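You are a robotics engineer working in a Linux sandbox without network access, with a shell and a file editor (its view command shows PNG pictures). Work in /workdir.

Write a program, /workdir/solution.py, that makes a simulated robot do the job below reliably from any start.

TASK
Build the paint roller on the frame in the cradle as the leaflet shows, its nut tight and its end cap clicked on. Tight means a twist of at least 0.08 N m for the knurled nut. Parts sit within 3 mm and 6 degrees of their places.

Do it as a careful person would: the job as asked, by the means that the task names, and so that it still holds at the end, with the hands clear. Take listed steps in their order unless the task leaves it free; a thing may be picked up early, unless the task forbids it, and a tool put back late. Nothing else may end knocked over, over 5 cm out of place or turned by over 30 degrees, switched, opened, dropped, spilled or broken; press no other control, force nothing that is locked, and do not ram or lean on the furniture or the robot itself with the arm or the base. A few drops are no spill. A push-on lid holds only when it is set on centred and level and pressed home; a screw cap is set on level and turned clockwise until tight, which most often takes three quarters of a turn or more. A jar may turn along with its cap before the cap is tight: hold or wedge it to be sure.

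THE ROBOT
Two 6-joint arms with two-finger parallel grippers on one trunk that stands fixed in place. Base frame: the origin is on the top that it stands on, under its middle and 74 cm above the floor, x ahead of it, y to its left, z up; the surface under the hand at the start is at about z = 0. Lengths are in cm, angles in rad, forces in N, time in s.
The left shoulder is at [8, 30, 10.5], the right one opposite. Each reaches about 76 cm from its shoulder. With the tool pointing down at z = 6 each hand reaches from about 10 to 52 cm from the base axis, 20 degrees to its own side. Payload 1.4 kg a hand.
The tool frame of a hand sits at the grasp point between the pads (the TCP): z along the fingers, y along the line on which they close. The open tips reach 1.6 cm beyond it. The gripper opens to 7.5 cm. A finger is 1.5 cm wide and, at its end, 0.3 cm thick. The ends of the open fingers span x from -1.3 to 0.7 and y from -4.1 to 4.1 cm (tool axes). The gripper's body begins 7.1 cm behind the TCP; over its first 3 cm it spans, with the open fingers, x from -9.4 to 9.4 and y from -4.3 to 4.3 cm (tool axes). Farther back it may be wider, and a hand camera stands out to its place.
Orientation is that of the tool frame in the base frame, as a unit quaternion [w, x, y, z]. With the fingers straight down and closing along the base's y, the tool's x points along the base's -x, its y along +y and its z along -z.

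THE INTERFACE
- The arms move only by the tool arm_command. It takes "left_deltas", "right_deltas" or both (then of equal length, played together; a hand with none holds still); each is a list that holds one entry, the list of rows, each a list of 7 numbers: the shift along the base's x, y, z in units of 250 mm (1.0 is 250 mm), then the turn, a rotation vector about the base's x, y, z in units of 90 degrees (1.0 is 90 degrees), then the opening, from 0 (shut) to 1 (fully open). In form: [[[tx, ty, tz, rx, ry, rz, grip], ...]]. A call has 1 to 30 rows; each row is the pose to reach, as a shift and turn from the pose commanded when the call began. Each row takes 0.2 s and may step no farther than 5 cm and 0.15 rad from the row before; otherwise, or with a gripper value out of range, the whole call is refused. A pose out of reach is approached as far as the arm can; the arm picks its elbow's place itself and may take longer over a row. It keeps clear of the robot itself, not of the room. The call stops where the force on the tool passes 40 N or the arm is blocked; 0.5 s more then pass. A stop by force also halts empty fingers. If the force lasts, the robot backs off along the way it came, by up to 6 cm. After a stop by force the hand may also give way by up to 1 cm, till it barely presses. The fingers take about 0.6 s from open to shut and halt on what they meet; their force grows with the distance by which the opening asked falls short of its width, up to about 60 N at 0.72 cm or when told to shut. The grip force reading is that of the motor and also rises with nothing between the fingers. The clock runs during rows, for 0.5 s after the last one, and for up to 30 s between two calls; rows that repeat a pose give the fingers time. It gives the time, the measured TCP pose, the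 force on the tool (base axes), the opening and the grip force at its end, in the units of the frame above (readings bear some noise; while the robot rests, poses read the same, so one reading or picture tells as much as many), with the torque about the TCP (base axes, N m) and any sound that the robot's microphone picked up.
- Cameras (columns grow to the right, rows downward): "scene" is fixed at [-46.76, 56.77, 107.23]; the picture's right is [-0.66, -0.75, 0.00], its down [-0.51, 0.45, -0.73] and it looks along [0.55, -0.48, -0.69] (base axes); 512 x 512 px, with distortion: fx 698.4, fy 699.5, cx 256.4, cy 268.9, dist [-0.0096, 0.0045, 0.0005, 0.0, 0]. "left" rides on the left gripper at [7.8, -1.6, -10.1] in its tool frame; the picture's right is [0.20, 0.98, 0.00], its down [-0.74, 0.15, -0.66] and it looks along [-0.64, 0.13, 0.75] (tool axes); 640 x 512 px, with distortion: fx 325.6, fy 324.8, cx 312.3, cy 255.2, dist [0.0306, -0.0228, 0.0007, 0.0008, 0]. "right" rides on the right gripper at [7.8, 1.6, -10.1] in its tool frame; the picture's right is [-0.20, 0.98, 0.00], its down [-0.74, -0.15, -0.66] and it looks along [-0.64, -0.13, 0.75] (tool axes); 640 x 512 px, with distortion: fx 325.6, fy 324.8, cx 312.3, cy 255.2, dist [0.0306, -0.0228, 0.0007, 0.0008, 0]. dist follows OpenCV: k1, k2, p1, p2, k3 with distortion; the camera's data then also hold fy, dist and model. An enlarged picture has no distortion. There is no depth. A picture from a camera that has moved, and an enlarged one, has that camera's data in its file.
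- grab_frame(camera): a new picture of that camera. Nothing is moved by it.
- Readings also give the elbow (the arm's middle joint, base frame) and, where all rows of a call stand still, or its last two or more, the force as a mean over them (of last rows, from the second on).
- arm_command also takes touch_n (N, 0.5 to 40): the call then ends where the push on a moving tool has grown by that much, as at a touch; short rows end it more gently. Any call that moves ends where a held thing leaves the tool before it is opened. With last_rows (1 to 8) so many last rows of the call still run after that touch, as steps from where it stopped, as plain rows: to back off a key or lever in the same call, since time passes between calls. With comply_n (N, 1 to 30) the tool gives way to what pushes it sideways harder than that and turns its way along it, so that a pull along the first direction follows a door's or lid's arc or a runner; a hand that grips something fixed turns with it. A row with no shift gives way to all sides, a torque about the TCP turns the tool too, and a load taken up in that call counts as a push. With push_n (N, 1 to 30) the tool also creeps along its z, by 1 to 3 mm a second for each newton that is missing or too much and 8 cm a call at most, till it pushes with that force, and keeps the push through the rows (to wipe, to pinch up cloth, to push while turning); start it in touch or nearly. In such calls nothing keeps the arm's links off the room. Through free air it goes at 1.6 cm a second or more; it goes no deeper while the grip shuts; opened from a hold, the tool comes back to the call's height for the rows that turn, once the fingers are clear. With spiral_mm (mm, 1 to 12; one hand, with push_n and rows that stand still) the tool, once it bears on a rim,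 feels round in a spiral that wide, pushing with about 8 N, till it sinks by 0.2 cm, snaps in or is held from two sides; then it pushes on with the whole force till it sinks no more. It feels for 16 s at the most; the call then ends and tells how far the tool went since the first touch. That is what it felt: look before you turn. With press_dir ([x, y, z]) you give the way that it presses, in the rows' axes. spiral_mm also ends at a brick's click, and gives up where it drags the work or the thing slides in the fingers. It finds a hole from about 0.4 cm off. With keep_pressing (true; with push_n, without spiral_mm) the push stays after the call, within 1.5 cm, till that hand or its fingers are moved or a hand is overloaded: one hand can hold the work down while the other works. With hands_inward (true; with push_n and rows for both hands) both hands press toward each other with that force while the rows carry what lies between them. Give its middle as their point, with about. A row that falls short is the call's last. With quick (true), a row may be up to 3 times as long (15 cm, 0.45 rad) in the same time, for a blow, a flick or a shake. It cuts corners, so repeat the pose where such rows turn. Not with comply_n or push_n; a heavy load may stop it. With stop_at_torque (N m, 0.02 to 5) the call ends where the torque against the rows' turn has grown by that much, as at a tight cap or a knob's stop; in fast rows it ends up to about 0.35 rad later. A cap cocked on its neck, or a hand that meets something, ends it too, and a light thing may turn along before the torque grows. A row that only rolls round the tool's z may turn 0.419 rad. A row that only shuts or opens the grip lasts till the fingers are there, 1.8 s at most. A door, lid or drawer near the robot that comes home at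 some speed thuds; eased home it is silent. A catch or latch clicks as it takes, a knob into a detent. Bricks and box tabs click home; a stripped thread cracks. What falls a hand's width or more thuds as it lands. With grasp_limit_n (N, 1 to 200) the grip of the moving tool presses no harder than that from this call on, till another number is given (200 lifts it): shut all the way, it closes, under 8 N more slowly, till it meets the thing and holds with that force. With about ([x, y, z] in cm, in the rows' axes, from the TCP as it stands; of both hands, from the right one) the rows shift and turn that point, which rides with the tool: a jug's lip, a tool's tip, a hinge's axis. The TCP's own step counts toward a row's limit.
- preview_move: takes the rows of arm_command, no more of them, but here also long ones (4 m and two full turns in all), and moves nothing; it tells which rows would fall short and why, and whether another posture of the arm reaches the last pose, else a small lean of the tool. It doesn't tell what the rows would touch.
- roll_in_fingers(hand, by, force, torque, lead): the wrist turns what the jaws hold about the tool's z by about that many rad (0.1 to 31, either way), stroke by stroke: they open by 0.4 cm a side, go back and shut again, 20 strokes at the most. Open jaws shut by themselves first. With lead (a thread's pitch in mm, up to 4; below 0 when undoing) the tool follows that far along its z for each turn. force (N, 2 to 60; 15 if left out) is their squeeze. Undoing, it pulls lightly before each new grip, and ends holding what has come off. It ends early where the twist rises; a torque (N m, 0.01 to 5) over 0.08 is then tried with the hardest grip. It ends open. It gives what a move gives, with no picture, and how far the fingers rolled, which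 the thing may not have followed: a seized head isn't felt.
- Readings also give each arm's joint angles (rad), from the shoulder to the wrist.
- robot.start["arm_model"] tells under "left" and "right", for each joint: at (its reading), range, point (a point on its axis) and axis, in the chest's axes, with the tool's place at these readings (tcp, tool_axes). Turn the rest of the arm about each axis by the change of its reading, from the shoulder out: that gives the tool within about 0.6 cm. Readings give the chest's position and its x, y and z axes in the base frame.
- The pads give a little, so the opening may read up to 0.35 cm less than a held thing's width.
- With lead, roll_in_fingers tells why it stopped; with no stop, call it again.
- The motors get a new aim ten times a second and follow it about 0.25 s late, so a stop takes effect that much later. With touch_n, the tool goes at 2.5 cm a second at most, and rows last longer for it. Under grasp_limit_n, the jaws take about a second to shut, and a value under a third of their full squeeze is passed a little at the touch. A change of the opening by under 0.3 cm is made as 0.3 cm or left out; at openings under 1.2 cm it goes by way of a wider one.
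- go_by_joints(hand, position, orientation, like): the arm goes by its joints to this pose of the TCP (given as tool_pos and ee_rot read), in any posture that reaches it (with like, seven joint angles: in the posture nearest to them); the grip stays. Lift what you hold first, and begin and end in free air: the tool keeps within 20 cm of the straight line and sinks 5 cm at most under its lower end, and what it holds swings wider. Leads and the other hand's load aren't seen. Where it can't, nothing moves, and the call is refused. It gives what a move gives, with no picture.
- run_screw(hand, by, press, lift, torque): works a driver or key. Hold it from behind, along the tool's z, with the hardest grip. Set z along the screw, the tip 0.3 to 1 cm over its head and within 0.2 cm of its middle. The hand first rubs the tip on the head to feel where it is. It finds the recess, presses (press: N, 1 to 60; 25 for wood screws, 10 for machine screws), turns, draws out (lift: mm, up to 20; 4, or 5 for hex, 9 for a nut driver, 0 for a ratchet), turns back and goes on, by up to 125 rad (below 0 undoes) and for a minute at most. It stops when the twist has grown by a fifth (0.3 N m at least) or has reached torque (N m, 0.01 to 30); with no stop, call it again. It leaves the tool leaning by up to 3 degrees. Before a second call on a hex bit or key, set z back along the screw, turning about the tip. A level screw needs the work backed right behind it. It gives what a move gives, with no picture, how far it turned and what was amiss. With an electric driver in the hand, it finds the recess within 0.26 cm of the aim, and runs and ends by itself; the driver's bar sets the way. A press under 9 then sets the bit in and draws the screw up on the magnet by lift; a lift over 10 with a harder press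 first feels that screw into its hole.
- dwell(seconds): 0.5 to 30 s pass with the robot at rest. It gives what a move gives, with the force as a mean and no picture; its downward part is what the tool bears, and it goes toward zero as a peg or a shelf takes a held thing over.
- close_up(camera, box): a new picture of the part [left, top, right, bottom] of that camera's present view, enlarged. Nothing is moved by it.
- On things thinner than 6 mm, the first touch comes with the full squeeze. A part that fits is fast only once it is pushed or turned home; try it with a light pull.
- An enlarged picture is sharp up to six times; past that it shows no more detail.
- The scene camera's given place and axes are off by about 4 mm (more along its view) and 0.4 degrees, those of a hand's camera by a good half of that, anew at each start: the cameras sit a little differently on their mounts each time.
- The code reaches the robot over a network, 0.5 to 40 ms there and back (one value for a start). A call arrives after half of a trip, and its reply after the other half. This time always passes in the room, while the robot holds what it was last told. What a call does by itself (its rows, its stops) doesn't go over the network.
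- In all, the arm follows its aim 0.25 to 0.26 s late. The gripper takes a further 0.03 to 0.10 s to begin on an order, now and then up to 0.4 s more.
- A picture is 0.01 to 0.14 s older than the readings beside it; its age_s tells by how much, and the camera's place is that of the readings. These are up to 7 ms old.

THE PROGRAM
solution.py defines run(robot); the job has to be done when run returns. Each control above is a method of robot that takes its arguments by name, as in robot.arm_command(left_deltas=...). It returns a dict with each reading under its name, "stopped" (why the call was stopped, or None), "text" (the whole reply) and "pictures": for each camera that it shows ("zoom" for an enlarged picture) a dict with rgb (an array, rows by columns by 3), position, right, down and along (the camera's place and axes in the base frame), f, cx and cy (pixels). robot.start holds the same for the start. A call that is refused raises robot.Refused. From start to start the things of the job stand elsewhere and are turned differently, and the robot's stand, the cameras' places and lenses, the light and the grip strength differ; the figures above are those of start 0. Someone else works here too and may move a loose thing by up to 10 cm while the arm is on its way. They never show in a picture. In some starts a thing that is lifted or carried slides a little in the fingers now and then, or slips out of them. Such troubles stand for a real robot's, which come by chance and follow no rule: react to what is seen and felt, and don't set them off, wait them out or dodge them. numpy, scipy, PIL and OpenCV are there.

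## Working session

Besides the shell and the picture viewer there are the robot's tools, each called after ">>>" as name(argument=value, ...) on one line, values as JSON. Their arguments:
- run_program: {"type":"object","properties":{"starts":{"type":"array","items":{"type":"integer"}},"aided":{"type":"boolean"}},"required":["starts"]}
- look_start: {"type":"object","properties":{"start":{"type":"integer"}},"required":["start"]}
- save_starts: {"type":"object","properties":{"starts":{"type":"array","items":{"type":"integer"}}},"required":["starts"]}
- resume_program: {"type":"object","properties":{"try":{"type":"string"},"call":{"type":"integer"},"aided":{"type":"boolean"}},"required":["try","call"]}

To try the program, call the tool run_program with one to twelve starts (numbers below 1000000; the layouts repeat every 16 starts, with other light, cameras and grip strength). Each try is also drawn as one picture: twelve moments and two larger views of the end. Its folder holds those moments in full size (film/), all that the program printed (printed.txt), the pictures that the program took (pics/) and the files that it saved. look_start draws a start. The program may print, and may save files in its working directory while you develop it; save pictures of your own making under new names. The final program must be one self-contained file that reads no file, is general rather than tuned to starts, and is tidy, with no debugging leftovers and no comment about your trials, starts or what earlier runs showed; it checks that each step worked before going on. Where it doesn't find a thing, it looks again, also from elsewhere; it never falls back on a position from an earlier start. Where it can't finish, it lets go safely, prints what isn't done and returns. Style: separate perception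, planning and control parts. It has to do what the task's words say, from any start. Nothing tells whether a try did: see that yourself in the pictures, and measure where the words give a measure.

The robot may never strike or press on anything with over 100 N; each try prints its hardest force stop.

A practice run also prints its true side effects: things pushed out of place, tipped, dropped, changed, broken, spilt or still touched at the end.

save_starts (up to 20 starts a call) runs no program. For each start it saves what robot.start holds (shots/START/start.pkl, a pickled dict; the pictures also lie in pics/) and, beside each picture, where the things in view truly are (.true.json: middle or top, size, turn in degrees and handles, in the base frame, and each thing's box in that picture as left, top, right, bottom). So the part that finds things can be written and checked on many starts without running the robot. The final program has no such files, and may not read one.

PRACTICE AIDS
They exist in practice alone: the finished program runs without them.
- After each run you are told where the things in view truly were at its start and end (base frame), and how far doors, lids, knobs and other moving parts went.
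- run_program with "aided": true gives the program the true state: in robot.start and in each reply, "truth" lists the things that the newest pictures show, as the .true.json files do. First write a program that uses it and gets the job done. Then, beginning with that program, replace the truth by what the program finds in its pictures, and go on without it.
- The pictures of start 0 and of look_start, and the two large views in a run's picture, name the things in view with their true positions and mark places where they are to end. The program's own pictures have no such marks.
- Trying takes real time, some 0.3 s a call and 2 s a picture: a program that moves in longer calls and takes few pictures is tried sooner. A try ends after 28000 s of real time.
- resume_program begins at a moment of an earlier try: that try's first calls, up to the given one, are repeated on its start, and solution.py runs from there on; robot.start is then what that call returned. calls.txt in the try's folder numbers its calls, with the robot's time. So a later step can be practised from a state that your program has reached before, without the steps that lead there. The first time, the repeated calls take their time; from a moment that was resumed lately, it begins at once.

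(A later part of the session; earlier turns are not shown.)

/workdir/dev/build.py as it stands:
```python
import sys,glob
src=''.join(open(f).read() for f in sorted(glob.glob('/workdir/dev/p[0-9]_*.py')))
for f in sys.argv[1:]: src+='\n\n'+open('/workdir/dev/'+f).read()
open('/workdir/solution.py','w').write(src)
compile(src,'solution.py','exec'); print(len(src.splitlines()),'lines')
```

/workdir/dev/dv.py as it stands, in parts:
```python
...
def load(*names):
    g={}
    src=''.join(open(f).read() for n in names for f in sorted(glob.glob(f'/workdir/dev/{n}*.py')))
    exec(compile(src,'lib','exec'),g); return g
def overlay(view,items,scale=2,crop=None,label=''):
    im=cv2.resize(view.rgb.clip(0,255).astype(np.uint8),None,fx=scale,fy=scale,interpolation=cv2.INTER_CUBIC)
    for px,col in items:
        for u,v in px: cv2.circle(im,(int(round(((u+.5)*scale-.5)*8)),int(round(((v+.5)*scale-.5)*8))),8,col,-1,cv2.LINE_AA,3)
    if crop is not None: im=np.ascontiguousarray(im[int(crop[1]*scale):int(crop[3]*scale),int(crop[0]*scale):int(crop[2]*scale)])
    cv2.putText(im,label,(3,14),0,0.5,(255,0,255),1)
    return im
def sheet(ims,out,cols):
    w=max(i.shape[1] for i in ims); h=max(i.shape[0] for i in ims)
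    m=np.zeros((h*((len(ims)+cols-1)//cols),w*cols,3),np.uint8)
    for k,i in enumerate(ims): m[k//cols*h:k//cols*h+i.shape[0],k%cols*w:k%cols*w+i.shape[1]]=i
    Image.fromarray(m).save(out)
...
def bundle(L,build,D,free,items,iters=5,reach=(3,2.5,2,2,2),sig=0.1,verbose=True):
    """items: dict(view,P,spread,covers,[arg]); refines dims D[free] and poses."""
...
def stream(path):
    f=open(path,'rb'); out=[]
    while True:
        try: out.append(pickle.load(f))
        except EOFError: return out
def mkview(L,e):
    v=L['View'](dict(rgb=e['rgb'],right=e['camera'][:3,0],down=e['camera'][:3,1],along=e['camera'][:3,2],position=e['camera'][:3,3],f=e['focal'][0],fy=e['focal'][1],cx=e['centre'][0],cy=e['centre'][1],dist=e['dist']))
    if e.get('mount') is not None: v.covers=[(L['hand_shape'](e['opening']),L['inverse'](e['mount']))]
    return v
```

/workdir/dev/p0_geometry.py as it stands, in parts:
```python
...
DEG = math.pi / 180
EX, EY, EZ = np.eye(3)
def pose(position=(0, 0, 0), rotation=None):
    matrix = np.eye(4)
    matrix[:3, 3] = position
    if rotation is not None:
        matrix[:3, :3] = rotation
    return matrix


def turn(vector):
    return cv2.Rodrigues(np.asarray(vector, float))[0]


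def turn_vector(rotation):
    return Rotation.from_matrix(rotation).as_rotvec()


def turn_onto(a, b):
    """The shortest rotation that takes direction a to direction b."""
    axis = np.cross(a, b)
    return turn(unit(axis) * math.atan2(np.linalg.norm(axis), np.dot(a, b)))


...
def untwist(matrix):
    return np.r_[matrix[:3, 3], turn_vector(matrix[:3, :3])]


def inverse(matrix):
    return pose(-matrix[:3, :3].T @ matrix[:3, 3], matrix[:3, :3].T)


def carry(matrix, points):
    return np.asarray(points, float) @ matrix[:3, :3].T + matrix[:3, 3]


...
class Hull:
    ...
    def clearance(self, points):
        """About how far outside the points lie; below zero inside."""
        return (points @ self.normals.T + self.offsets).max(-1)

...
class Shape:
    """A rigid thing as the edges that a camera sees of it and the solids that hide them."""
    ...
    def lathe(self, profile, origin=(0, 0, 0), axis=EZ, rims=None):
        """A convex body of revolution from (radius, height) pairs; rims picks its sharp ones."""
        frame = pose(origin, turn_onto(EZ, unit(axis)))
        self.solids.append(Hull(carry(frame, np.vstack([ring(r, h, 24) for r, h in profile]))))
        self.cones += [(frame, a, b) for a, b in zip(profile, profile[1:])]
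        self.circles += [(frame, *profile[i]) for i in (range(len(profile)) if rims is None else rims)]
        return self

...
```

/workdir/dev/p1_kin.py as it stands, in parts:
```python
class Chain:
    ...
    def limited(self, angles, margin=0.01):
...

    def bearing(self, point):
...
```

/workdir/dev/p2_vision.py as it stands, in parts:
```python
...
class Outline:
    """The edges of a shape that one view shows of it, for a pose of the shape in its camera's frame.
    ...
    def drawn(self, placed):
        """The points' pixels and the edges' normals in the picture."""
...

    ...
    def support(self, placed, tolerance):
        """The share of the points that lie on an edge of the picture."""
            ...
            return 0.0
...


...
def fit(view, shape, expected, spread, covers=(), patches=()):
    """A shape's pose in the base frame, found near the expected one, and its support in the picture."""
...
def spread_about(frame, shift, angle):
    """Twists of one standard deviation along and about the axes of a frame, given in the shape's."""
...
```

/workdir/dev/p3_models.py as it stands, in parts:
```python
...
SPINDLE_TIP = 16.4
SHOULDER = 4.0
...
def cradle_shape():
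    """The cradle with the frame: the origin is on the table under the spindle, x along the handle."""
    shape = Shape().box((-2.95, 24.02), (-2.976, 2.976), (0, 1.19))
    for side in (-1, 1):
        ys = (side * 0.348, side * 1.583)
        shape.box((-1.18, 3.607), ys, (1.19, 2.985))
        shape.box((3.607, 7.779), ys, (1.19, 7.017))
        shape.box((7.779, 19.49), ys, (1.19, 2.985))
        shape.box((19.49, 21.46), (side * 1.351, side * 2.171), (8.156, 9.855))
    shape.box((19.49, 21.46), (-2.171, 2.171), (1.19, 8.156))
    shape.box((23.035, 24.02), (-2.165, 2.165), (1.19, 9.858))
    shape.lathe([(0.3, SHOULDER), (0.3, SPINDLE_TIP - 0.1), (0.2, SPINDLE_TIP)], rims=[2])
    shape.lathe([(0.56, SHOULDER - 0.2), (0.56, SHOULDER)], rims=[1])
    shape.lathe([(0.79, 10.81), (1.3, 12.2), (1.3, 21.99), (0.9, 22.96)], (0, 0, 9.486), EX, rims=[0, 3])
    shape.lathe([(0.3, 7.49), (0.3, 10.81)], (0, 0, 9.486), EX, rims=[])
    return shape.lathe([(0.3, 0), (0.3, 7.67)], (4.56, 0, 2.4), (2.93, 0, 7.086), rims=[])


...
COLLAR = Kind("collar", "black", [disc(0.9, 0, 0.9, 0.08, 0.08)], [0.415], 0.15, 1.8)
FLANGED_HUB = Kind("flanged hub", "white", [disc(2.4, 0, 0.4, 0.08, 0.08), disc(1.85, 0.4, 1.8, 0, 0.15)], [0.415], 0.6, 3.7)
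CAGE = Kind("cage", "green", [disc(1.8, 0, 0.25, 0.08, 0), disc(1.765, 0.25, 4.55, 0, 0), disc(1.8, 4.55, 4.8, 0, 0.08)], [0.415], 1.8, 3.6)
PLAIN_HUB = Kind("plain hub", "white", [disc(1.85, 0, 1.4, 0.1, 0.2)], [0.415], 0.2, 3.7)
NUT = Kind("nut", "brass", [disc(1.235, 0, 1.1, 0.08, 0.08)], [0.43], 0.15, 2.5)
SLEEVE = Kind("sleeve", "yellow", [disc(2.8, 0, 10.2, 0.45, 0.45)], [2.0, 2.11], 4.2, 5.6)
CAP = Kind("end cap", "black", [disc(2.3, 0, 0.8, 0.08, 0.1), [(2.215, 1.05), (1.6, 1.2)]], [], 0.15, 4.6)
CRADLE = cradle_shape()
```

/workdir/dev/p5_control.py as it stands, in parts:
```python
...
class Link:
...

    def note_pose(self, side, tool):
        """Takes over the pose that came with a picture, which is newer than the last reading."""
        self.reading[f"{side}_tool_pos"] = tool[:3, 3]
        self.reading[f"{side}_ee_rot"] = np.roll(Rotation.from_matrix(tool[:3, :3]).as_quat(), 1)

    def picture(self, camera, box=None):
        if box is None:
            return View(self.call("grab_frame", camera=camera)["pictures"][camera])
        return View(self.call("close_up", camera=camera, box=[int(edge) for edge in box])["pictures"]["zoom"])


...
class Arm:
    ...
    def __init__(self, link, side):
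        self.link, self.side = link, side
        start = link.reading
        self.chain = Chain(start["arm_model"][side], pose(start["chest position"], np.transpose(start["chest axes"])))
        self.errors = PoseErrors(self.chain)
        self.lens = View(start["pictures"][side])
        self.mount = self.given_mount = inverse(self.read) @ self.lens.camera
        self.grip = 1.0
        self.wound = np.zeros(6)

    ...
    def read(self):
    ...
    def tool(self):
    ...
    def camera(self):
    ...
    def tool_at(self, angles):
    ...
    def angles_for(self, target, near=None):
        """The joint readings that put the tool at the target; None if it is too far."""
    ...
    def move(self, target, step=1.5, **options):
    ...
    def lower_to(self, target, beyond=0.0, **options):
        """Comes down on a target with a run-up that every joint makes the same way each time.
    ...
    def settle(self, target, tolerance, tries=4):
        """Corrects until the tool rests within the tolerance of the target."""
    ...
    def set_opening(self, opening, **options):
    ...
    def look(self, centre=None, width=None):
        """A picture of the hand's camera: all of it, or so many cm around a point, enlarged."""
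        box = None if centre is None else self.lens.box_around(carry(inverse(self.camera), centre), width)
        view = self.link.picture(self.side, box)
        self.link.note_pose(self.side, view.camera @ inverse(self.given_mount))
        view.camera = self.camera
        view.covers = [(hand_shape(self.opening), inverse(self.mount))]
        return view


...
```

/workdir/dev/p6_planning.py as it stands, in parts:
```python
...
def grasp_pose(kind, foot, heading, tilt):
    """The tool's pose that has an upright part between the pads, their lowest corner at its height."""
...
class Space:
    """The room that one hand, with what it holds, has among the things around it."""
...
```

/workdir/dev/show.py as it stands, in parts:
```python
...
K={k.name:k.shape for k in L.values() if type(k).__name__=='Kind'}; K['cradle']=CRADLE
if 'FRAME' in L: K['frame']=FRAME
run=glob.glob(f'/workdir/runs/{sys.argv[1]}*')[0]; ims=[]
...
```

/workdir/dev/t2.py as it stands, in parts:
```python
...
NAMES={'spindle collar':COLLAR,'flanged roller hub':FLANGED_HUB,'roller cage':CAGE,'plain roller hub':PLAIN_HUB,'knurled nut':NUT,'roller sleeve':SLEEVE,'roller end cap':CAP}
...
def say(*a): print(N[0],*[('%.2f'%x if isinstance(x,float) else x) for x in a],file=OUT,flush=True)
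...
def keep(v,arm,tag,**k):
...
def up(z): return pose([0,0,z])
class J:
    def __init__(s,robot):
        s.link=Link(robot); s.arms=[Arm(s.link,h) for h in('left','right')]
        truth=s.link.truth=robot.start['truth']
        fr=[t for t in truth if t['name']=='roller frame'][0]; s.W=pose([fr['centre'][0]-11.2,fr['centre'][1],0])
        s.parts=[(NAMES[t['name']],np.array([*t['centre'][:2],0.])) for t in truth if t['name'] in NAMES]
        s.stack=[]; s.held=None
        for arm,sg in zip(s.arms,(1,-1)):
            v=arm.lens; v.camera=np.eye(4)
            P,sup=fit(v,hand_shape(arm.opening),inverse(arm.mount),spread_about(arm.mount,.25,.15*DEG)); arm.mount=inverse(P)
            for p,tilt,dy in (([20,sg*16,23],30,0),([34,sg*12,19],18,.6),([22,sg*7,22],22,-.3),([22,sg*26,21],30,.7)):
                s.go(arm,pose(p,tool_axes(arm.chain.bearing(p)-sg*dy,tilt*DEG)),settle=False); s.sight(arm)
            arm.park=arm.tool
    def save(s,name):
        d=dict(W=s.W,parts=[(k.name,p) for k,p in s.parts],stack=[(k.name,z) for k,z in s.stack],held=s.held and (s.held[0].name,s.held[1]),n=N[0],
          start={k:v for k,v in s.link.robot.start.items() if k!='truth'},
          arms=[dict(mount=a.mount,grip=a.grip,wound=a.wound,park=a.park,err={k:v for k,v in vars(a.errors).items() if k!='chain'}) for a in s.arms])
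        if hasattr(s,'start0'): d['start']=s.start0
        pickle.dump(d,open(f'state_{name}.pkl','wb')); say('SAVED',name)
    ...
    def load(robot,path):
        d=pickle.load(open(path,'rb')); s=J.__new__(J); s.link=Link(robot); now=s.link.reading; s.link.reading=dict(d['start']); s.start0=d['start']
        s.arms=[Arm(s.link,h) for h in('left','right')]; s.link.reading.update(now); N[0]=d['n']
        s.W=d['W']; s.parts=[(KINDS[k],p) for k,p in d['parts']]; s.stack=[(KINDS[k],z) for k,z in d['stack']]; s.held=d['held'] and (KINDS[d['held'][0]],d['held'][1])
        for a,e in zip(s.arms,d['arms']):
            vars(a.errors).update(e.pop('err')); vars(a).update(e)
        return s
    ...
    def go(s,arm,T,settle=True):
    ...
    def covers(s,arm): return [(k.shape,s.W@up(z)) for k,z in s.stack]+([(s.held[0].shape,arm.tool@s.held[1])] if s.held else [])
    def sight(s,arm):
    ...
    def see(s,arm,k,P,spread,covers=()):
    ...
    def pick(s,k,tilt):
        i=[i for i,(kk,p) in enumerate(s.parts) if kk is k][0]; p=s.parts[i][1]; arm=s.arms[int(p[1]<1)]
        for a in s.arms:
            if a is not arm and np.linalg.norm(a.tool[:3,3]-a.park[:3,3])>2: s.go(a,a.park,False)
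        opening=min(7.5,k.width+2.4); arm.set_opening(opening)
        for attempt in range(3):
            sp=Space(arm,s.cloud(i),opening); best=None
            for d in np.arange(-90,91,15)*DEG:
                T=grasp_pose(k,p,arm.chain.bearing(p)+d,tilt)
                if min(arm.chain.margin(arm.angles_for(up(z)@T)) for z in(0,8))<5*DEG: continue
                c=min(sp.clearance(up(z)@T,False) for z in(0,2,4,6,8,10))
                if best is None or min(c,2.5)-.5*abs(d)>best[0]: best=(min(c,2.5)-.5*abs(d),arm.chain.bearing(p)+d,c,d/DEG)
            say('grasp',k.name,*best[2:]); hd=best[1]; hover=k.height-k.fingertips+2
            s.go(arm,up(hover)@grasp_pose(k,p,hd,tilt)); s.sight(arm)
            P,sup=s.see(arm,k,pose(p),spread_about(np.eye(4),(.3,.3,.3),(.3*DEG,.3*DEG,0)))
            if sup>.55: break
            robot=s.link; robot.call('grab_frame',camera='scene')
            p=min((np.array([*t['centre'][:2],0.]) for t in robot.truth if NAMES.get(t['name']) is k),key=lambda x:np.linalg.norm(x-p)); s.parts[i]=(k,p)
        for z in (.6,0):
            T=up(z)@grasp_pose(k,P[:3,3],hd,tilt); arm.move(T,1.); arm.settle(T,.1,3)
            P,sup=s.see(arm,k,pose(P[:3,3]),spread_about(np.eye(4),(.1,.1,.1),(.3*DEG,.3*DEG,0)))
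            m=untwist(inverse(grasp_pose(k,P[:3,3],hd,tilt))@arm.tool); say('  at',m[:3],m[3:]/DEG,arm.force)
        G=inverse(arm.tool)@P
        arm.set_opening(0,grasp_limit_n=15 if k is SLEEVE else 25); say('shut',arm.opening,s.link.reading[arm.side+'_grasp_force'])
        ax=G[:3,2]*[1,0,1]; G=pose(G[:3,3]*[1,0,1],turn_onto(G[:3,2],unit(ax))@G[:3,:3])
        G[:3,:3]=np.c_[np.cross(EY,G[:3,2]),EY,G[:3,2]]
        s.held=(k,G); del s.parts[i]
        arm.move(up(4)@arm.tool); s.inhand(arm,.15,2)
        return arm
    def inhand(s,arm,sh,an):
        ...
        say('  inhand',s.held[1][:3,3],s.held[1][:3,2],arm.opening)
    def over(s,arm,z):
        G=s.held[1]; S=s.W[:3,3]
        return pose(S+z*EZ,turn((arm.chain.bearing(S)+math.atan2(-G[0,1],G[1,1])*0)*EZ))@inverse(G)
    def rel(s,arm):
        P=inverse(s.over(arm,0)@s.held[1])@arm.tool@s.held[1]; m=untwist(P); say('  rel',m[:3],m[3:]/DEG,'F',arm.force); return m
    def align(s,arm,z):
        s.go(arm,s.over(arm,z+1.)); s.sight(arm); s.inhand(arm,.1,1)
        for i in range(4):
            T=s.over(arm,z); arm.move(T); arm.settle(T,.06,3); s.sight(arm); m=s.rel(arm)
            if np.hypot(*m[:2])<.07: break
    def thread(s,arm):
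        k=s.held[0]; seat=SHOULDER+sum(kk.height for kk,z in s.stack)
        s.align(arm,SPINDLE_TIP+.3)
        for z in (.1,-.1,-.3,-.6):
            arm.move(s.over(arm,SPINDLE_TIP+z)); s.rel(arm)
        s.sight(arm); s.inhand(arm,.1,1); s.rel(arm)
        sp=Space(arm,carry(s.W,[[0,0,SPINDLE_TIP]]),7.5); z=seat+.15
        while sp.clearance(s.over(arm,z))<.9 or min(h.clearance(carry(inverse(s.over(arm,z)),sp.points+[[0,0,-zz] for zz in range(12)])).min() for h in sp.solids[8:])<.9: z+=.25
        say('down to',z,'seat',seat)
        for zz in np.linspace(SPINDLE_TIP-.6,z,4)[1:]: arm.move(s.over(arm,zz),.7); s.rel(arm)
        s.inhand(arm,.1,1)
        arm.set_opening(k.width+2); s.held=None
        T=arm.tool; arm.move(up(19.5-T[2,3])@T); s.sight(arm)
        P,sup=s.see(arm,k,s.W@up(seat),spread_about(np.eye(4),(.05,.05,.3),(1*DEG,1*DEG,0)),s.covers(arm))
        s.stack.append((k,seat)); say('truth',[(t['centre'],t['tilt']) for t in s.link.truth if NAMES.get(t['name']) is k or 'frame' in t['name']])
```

>>> resume_program(try="009_start7", call=275, aided=true)

```text
start 7: the program ran to its end; ended at 348 s after 47 calls; force stops 2, the hardest at 51 N; side effects: roller nut is still touched; picture: runs/010_start7/film.png
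truly, at the start (base frame, cm): spindle collar middle [38.5, -17.6, 0.5], turned -133.0 degrees; spindle collar middle [40.1, 10.5, 0.5], turned -13.0 degrees; flanged roller hub middle [13.8, 5.9, 0.9], turned -9.0 degrees; roller cage middle [19.9, -11.2, 2.4], turned -117.0 degrees; plain roller hub middle [39.6, -10.9, 0.7], turned -58.0 degrees; roller sleeve middle [17.9, 15.9, 5.1], turned 11.0 degrees; knurled nut middle [28.2, -11.7, 0.6], turned -8.0 degrees; roller end cap middle [29.1, -22.4, 0.6], turned 113.0 degrees; folded teal t-shirt middle [33.7, 42.5, 3.1], turned -89.0 degrees; folded teal t-shirt middle [34.0, 42.9, 1.0], turned -91.0 degrees; roller frame middle [36.2, 1.0, 9.3], turned 0.0 degrees; leaflet middle [63.4, 2.4, 13.3], turned -96.0 degrees
truly, at the end (base frame, cm): spindle collar middle [25.0, 0.9, 8.5], turned -70.0 degrees; flanged roller hub middle [25.1, 0.9, 5.7], turned -2.0 degrees; roller cage middle [20.1, 9.5, 1.8], turned 141.0 degrees; plain roller hub middle [25.1, 0.9, 7.3], turned -8.0 degrees; roller sleeve middle [17.9, 15.9, 5.1], turned 10.0 degrees; knurled nut middle [25.1, 1.1, 17.0], turned 13.0 degrees; roller end cap middle [29.1, -22.4, 0.6], turned 113.0 degrees; roller frame middle [36.2, 1.0, 9.3], turned 0.0 degrees; folded teal t-shirt middle [33.7, 42.5, 3.1], turned -89.0 degrees; folded teal t-shirt middle [34.0, 42.9, 1.0], turned -91.0 degrees; leaflet middle [63.4, 2.4, 13.3], turned -96.0 degrees
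```

```bash
cd /workdir; grep MISS runs/010_start7/out.txt | cut -c1-170; python3 dev/show.py 010 4 309 310 317 318 321 322 320
```

```text
277 MISS 0 [0.11 0.08 0.06] [-0.39  0.55 -0.3 ] true [0.12 0.16 0.1 ] [-0.44  0.79 -0.36] creep [-0.08  0.08  0.03] [1.6 2.4 2. ]
279 MISS 0 [ 0.04 -0.04 -0.01] [ 0.31 -0.05  0.01] true [-0.04  0.03  0.04] [ 0.42 -0.11 -0.06] creep [-0.09  0.07 -0.01] [1.3 2.  1.9]
281 MISS 0 [ 0.17 -0.11 -0.02] [-0.02 -0.04  0.29] true [ 0.06 -0.03 -0.03] [ 0.03 -0.11  0.19] creep [-0.08  0.08  0.01] [2.3 2.9 1.2]
283 MISS 0.60 [ 0.1  -0.07 -0.02] [-0.11  0.03  0.05] true [ 0.01 -0.01 -0.05] [-0.16 -0.08 -0.16] creep [-0.12  0.06 -0.02] [1.6 2.2 2. ]
285 MISS 0 [ 0.11 -0.04  0.06] [-0.23  0.11 -0.06] true [0.02 0.01 0.05] [-0.13  0.12 -0.08] creep [-0.07  0.06 -0.01] [2.7 1.9 1. ]
287 MISS 0 [ 0.03 -0.03  0.04] [0.14 0.04 0.12] true [-0.07  0.04  0.04] [0.3  0.08 0.05] creep [-0.1   0.07 -0.02] [1.9 2.3 1.4]
289 MISS 0 [ 0.11 -0.08 -0.01] [ 0.07 -0.11  0.24] true [ 0.   -0.02 -0.02] [ 0.05 -0.14  0.13] creep [-0.11  0.08  0.01] [2.5 2.7 2.4]
291 MISS 0.60 [ 0.08 -0.08 -0.02] [-0.24 -0.03 -0.02] true [-0.02 -0.03 -0.05] [-0.32  0.04 -0.16] creep [-0.08  0.04  0.01] [1.9 1.4 1. ]
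293 MISS 0 [ 0.15 -0.06 -0.02] [-0.12  0.1   0.01] true [0.07 0.01 0.01] [-0.04  0.09 -0.07] creep [-0.11  0.07  0.  ] [1.6 2.9 1.5]
295 MISS 0 [ 0.04 -0.05 -0.05] [ 0.07 -0.11  0.23] true [-0.07  0.05 -0.04] [ 0.18 -0.2   0.07] creep [-0.09  0.07 -0.  ] [2.  2.6 1.8]
297 MISS 0 [ 0.08 -0.08  0.08] [-0.01 -0.    0.16] true [ 0.01 -0.07  0.05] [ 0.1  -0.02  0.2 ] creep [-0.1   0.07 -0.02] [-0.1 -0.1 -1.5]
299 MISS 0.60 [ 0.19 -0.03  0.02] [-0.18  0.16  0.06] true [0.07 0.02 0.01] [-0.14  0.15 -0.15] creep [-0.09  0.08 -0.  ] [1.5 1.9 1.8]
301 MISS 0 [ 0.09 -0.17  0.1 ] [ 0.04 -0.1   0.1 ] true [-0.01 -0.09  0.11] [ 0.04 -0.14 -0.03] creep [-0.08  0.07  0.  ] [1.2 2.5 2.2]
303 MISS 0 [ 0.06  0.05 -0.05] [-0.15  0.15  0.11] true [-0.04  0.12 -0.06] [-0.07  0.08  0.04] creep [-0.1   0.07 -0.01] [1.6 1.8 1.3]
305 MISS 0 [ 0.09 -0.06 -0.11] [0.01 0.19 0.14] true [ 0.02 -0.02 -0.07] [0.15 0.16 0.06] creep [-0.06  0.06  0.04] [2.6 3.3 1.5]
307 MISS 0.60 [ 0.14 -0.08  0.02] [-0.29 -0.18  0.  ] true [ 0.07 -0.04 -0.  ] [-0.27 -0.15 -0.06] creep [-0.1   0.06 -0.01] [1.7 2.6 1.8]
```

View /tmp/a.png

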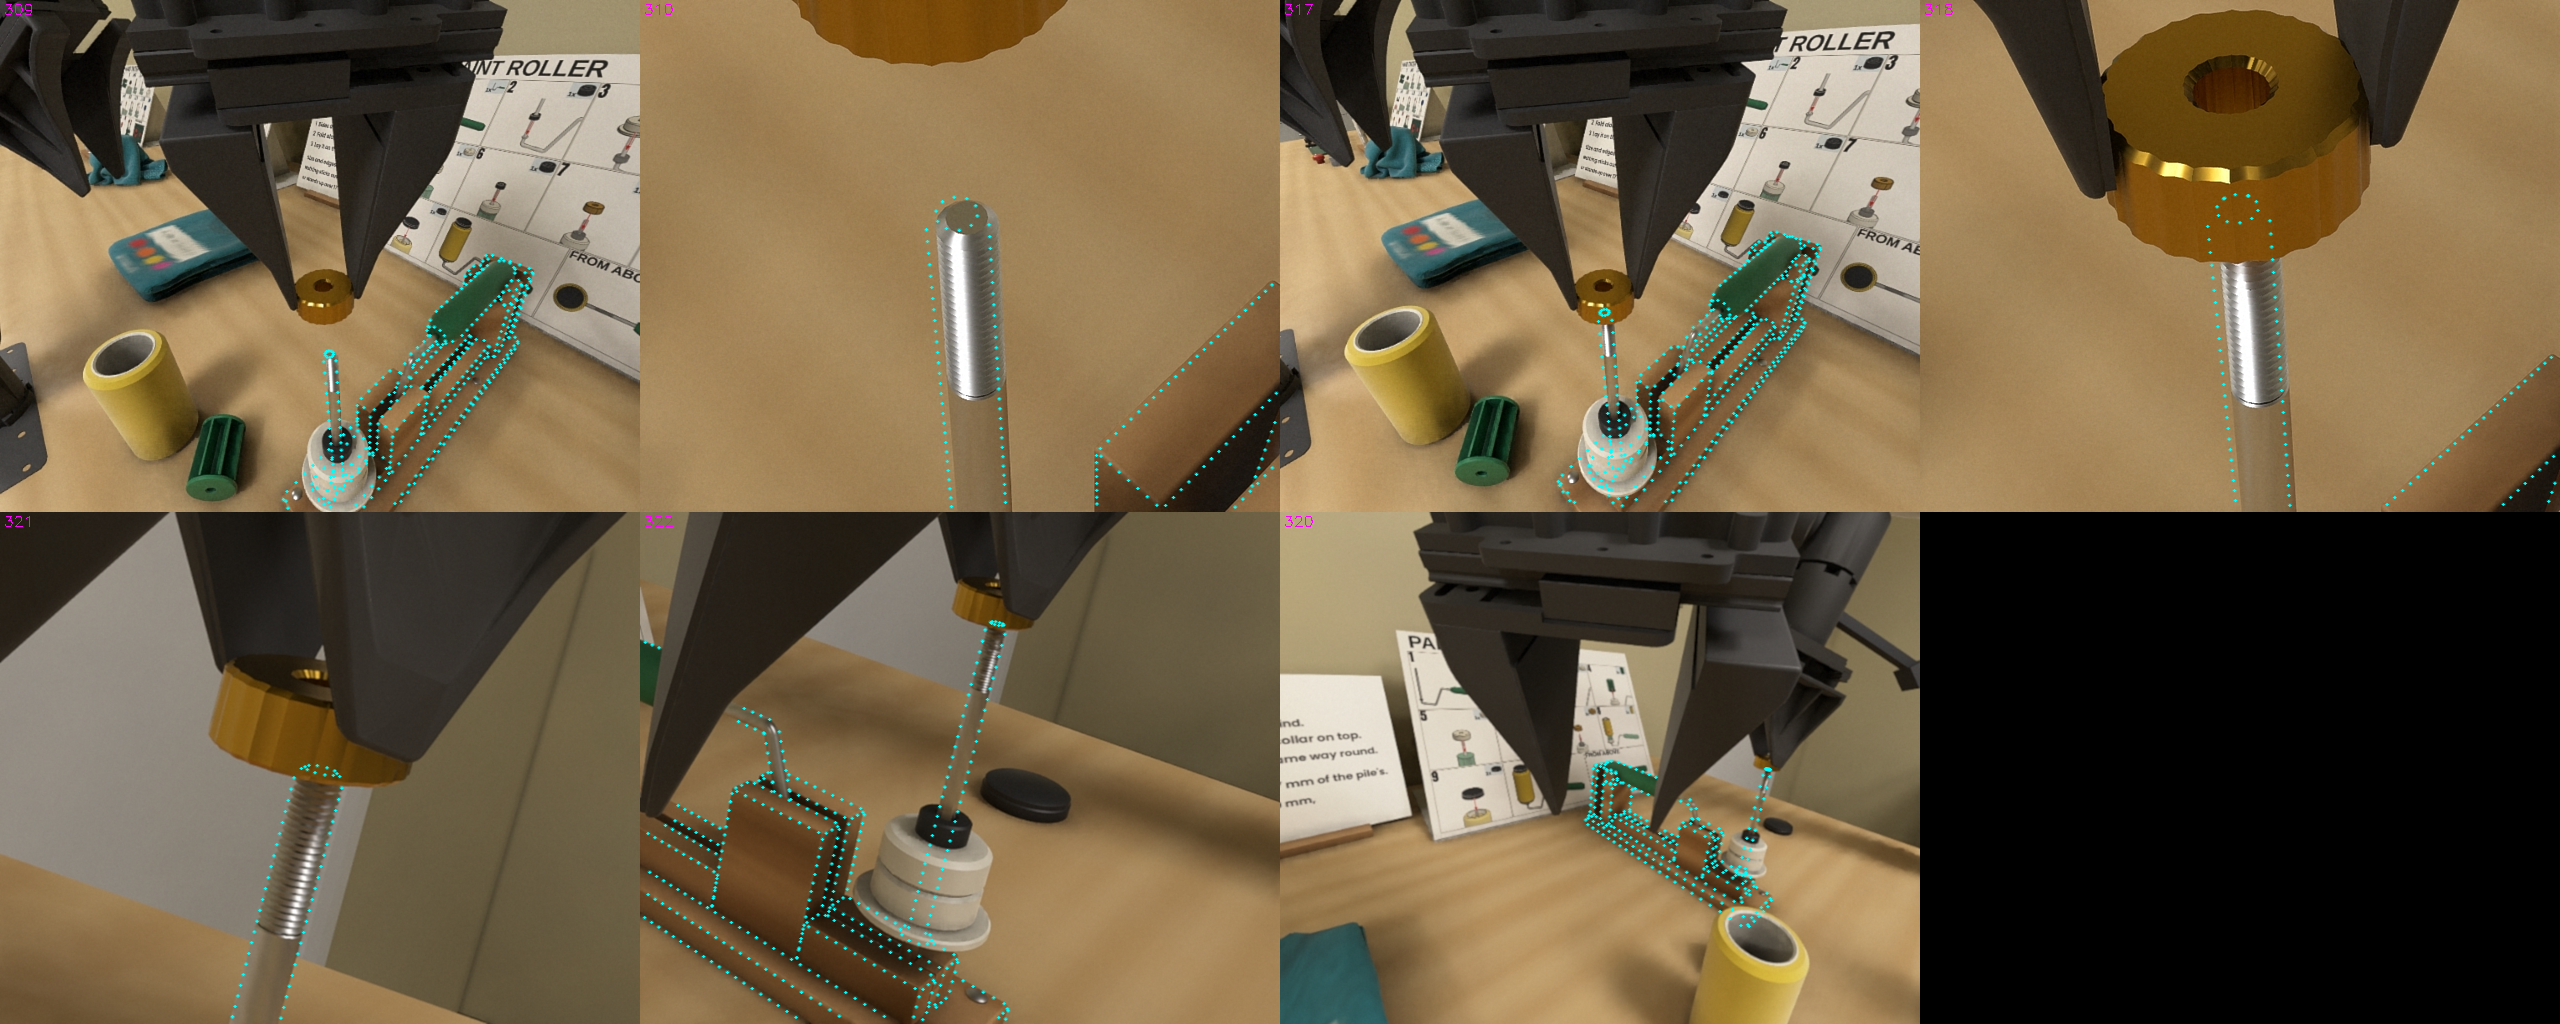

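```bash
cd /workdir; python3 - <<'E'
s=open('/workdir/dev/p5_control.py').read()
s=s.replace('''        self.link.note_pose(self.side, view.camera @ inverse(self.given_mount))
''','').replace("self.mount = self.given_mount =","self.mount =")
s=s[:s.index("    def note_pose")]+s[s.index("    def picture(self"):]
open('/workdir/dev/p5_control.py','w').write(s)
E
cat > dev/s1.py <<'E'
import sys; sys.path.insert(0,'/workdir/dev')
from dv import *
L=load('p0','p1','p2','p3'); globals().update(L)
def sp(D):
    g=type('G',(),D)
    return Shape().lathe([(g.r,g.e),(g.r,16.4-g.c),(g.t,16.4)],rims=[0,2]).lathe([(g.q,10),(g.q,g.e)],rims=[])
D=dict(r=.3,q=.3,e=13.8,c=.2,t=.2)
vs=stream('runs/010_start7/views.pkl'); items=[]
st=pickle.load(open('runs/009_start7/state_nut.pkl','rb')); G=st['held'][1]
for e in vs:
    if e['n'] in(310,311,314,315,318,321):
        v=mkview(L,e); T=vs[-4]['camera']@inverse(vs[-4]['mount']) if e['n']==321 else e['camera']@inverse(e['mount'])
        cov=[(NUT.shape,T@G)]; spr=np.c_[spread_about(pose([0,0,16]),(.15,.15,.03),(.3*DEG,.3*DEG,0))]
        P,s=fit(v,sp(D),st['W'],spr,cov); print(e['n'],s,carry(P,[0,0,16.4]))
        items.append(dict(view=v,P=inverse(v.camera)@P,guess=inverse(v.camera)@st['W'],spread=spr,covers=[(a,inverse(v.camera)@b) for a,b in cov],rs=1.5))
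D=bundle(L,sp,D,list(D),items,iters=8,reach=(8,6,5,4,3,3,2.5,2),verbose=False)
ims=[]
for e in items:
    o=Outline(e['view'],sp(D),e['P'],e['covers'],7); print(carry(e['view'].camera@e['P'],[0,0,16.4]),o.support(e['P'],1.4))
    ims.append(overlay(e['view'],[(o.drawn(e['P'])[0],(0,255,255))],1.5,(150,0,362,512))[::-1,::-1])
sheet(ims,'/tmp/a.png',6)
E
python3 dev/s1.py
```

```text
310 0.888645589351654 [25.028  0.892 16.409]
311 0.9113923907279968 [25.032  0.908 16.4  ]
314 0.919266402721405 [25.013  0.885 16.405]
315 0.8860759735107422 [25.008  0.887 16.399]
318 0.9333333373069763 [25.123  1.032 16.406]
321 0.6196447014808655 [25.002  0.995 16.401]
r=0.291(1), q=0.304(1), e=13.824(22), c=0.181(28), t=0.204(3)
[25.029  0.91  16.398] 0.8137484192848206
[25.029  0.906 16.401] 0.9523809552192688
[25.013  0.902 16.393] 0.8799415230751038
[25.009  0.894 16.396] 0.9625176191329956
[25.101  1.004 16.414] 0.9047619104385376
[24.943  1.119 16.37 ] 0.7616297006607056
```

View /tmp/a.png

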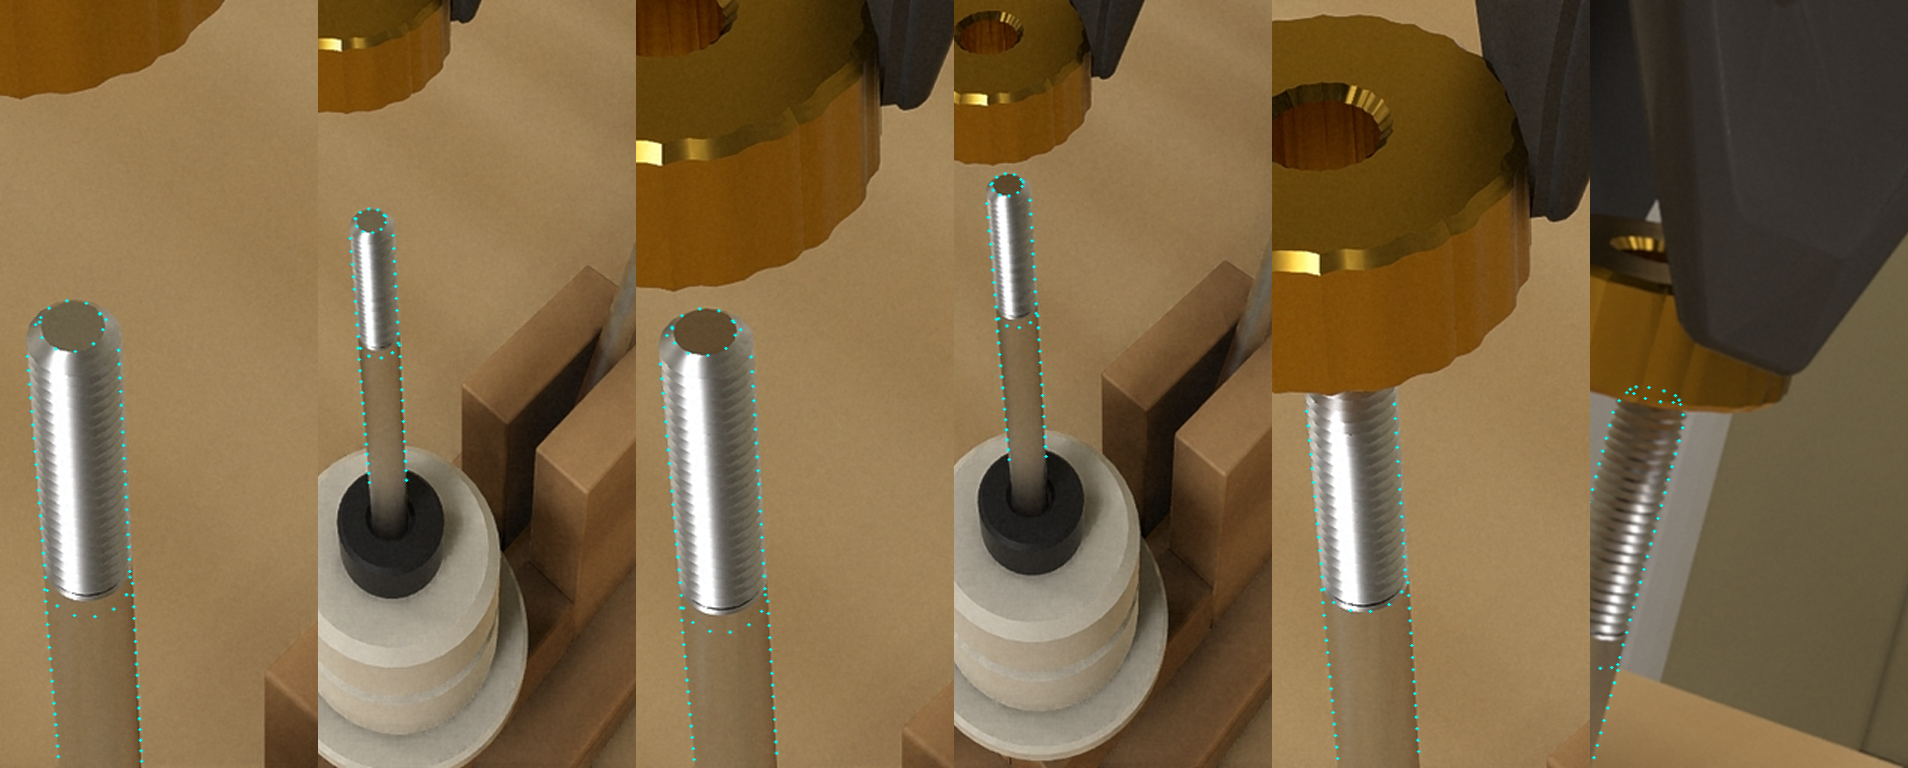

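```bash
cd /workdir; sed -i 's/e=13.8,c=.2/e=14.0,c=.1/' dev/s1.py; python3 dev/s1.py | tail -7
python3 - <<'E'
s=open('/workdir/dev/p3_models.py').read()
s=s.replace('''    shape.lathe([(0.3, SHOULDER), (0.3, SPINDLE_TIP - 0.1), (0.2, SPINDLE_TIP)], rims=[2])
    shape.lathe([(0.56, SHOULDER - 0.2), (0.56, SHOULDER)], rims=[1])
''','')
s=s.replace('''CRADLE = cradle_shape()
''','''CRADLE = cradle_shape()
SPINDLE = Shape().lathe([(0.292, 14.0), (0.292, SPINDLE_TIP - 0.1), (0.2, SPINDLE_TIP)], rims=[0, 2])
SPINDLE.lathe([(0.302, SHOULDER), (0.302, 14.0)], rims=[])
''')
open('/workdir/dev/p3_models.py','w').write(s)
s=open('/workdir/dev/show.py').read()
s=s.replace("if 'FRAME' in L: K['frame']=FRAME","K['spindle']=SPINDLE")
open('/workdir/dev/show.py','w').write(s)
s=open('/workdir/dev/t2.py').read()
s=s.replace("s.stack=[]; s.held=None","s.stack=[]; s.held=None; s.S=s.W")
s=s.replace("d=dict(W=s.W,","d=dict(W=s.W,S=s.S,").replace("s.W=d['W'];","s.W=d['W']; s.S=d['S'];")
s=s.replace("grasp_limit_n=15 if k is SLEEVE else 25","grasp_limit_n=15 if k is SLEEVE else 35")
s=s.replace("T=up(z)@grasp_pose(k,P[:3,3],hd,tilt); arm.move(T,1.); arm.settle(T,.1,3)","T=up(z)@grasp_pose(k,P[:3,3],hd,tilt); arm.lower_to(T)")
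s=s[:s.index("    def over(s")]+'''    def over(s,arm,z):
        G=s.held[1]; p=carry(s.S,[0,0,z])
        return pose(p,turn_onto(EZ,s.S[:3,2])@turn(arm.chain.bearing(p)*EZ))@inverse(G)
    def rel(s,arm):
        P=inverse(s.over(arm,0)@s.held[1])@arm.tool@s.held[1]; m=untwist(P); say('  rel',m[:3],m[3:]/DEG,'F',arm.force); return m
    def spindle(s,arm,sd=1.):
        v=arm.look(carry(s.S,[0,0,15.3]),6)
        spr=sd*np.c_[spread_about(up(6),(.1,.03,.02),(.8*DEG,.3*DEG,0))]
        P,sup=fit(v,SPINDLE,s.W if sd==1 else s.S,spr,s.covers(arm)); keep(v,arm,'spindle',P=P)
        say('spindle',sup,carry(inverse(s.W)@P,[0,0,16.4]),turn_vector(P[:3,:3])/DEG)
        if sup>.5: s.S=P
    def align(s,arm):
        k=s.held[0]; T=s.over(arm,SPINDLE_TIP+min(k.radius+.6,2.8)); q=arm.angles_for(T)
        s.go(arm,arm.tool_at(arm.chain.limited(q,3*DEG)),False); s.sight(arm); s.spindle(arm); s.inhand(arm,.1,1)
        for i in range(3):
            arm.lower_to(s.over(arm,SPINDLE_TIP+.5)); s.sight(arm); m=s.rel(arm)
            if np.hypot(*m[:2])<.25: break
        s.spindle(arm,.4); s.rel(arm)
    def thread(s,arm):
        k=s.held[0]; seat=SHOULDER+sum(kk.height for kk,z in s.stack)
        for attempt in range(3):
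            s.align(arm)
            arm.lower_to(s.over(arm,SPINDLE_TIP+.5),1.1); s.sight(arm); s.inhand(arm,.1,1); m=s.rel(arm)
            if m[2]<SPINDLE_TIP-.35: break
            arm.move(up(2)@arm.tool)
        sp=Space(arm,carry(s.W,[[0,0,z] for z in np.arange(4.4,16.5,.5)]),7.5); z=seat+.15; sp.solids=sp.solids[8:]
        while sp.clearance(s.over(arm,z))<.9: z+=.25
        say('down to',z,'seat',seat)
        for zz in np.linspace(SPINDLE_TIP-.6,z,4)[1:]: say(arm.move(s.over(arm,zz),.5,touch_n=10)); s.rel(arm)
        s.inhand(arm,.1,1)
        arm.set_opening(k.width+2); s.held=None
        T=arm.tool; arm.move(up(19.5-T[2,3])@T); s.sight(arm)
        P,sup=s.see(arm,k,s.W@up(seat),spread_about(np.eye(4),(.05,.05,.3),(1*DEG,1*DEG,0)),s.covers(arm)+[(SPINDLE,s.S)])
        s.stack.append((k,seat)); say('truth',[(t['centre'],t['tilt']) for t in s.link.truth if NAMES.get(t['name']) is k or 'frame' in t['name']])
'''
open('/workdir/dev/t2.py','w').write(s)
E
cat > dev/r.py <<'E'
def run(robot):
    j=J(robot)
    for n,k in enumerate((COLLAR,FLANGED_HUB,CAGE,PLAIN_HUB,COLLAR)):
        arm=j.pick(k,(19 if k is CAGE else 16)*DEG); j.thread(arm); j.save(str(n))
    arm=j.pick(NUT,16*DEG); j.align(arm); j.save('nut')
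E
python3 dev/build.py t2.py r.py
```

```text
r=0.290(1), q=0.303(1), e=14.037(14), c=0.150(32), t=0.202(3)
[25.028  0.91  16.401] 0.8999999761581421
[25.028  0.903 16.403] 0.9508196711540222
[25.014  0.904 16.393] 0.9166666865348816
[25.004  0.888 16.399] 1.0
[25.017  0.898 16.401] 0.9516128897666931
[25.005  0.928 16.398] 0.8801699876785278
930 lines
```

>>> run_program(starts=[7], aided=true)

```text
start 7: the program ran to its end; ended at 303 s after 224 calls; force stops 0; side effects: roller nut is still touched; picture: runs/011_start7/film.png
truly, at the start (base frame, cm): spindle collar middle [38.5, -17.6, 0.5], turned -133.0 degrees; spindle collar middle [40.1, 10.5, 0.5], turned -13.0 degrees; flanged roller hub middle [13.8, 5.9, 0.9], turned -9.0 degrees; roller cage middle [19.9, -11.2, 2.4], turned -117.0 degrees; plain roller hub middle [39.6, -10.9, 0.7], turned -58.0 degrees; roller sleeve middle [17.9, 15.9, 5.1], turned 11.0 degrees; knurled nut middle [28.2, -11.7, 0.6], turned -8.0 degrees; roller end cap middle [29.1, -22.4, 0.6], turned 113.0 degrees; folded teal t-shirt middle [33.7, 42.5, 3.1], turned -89.0 degrees; folded teal t-shirt middle [34.0, 42.9, 1.0], turned -91.0 degrees; roller frame middle [36.2, 1.0, 9.3], turned 0.0 degrees; leaflet middle [63.4, 2.4, 13.3], turned -96.0 degrees
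truly, at the end (base frame, cm): spindle collar middle [24.9, 0.8, 13.3], turned -70.0 degrees; flanged roller hub middle [24.9, 0.9, 5.7], turned 11.0 degrees; roller cage middle [24.9, 0.9, 9.0], turned -112.0 degrees; plain roller hub middle [24.8, 0.8, 12.1], turned 2.0 degrees; roller sleeve middle [17.9, 15.9, 5.1], turned 11.0 degrees; knurled nut middle [25.0, 0.9, 17.0], turned 12.0 degrees; roller end cap middle [29.1, -22.4, 0.6], turned 113.0 degrees; roller frame middle [36.1, 1.0, 9.3], turned 0.0 degrees; folded teal t-shirt middle [33.7, 42.5, 3.1], turned -89.0 degrees; folded teal t-shirt middle [34.0, 42.9, 1.0], turned -91.0 degrees; leaflet middle [63.4, 2.4, 13.3], turned -96.0 degrees
```

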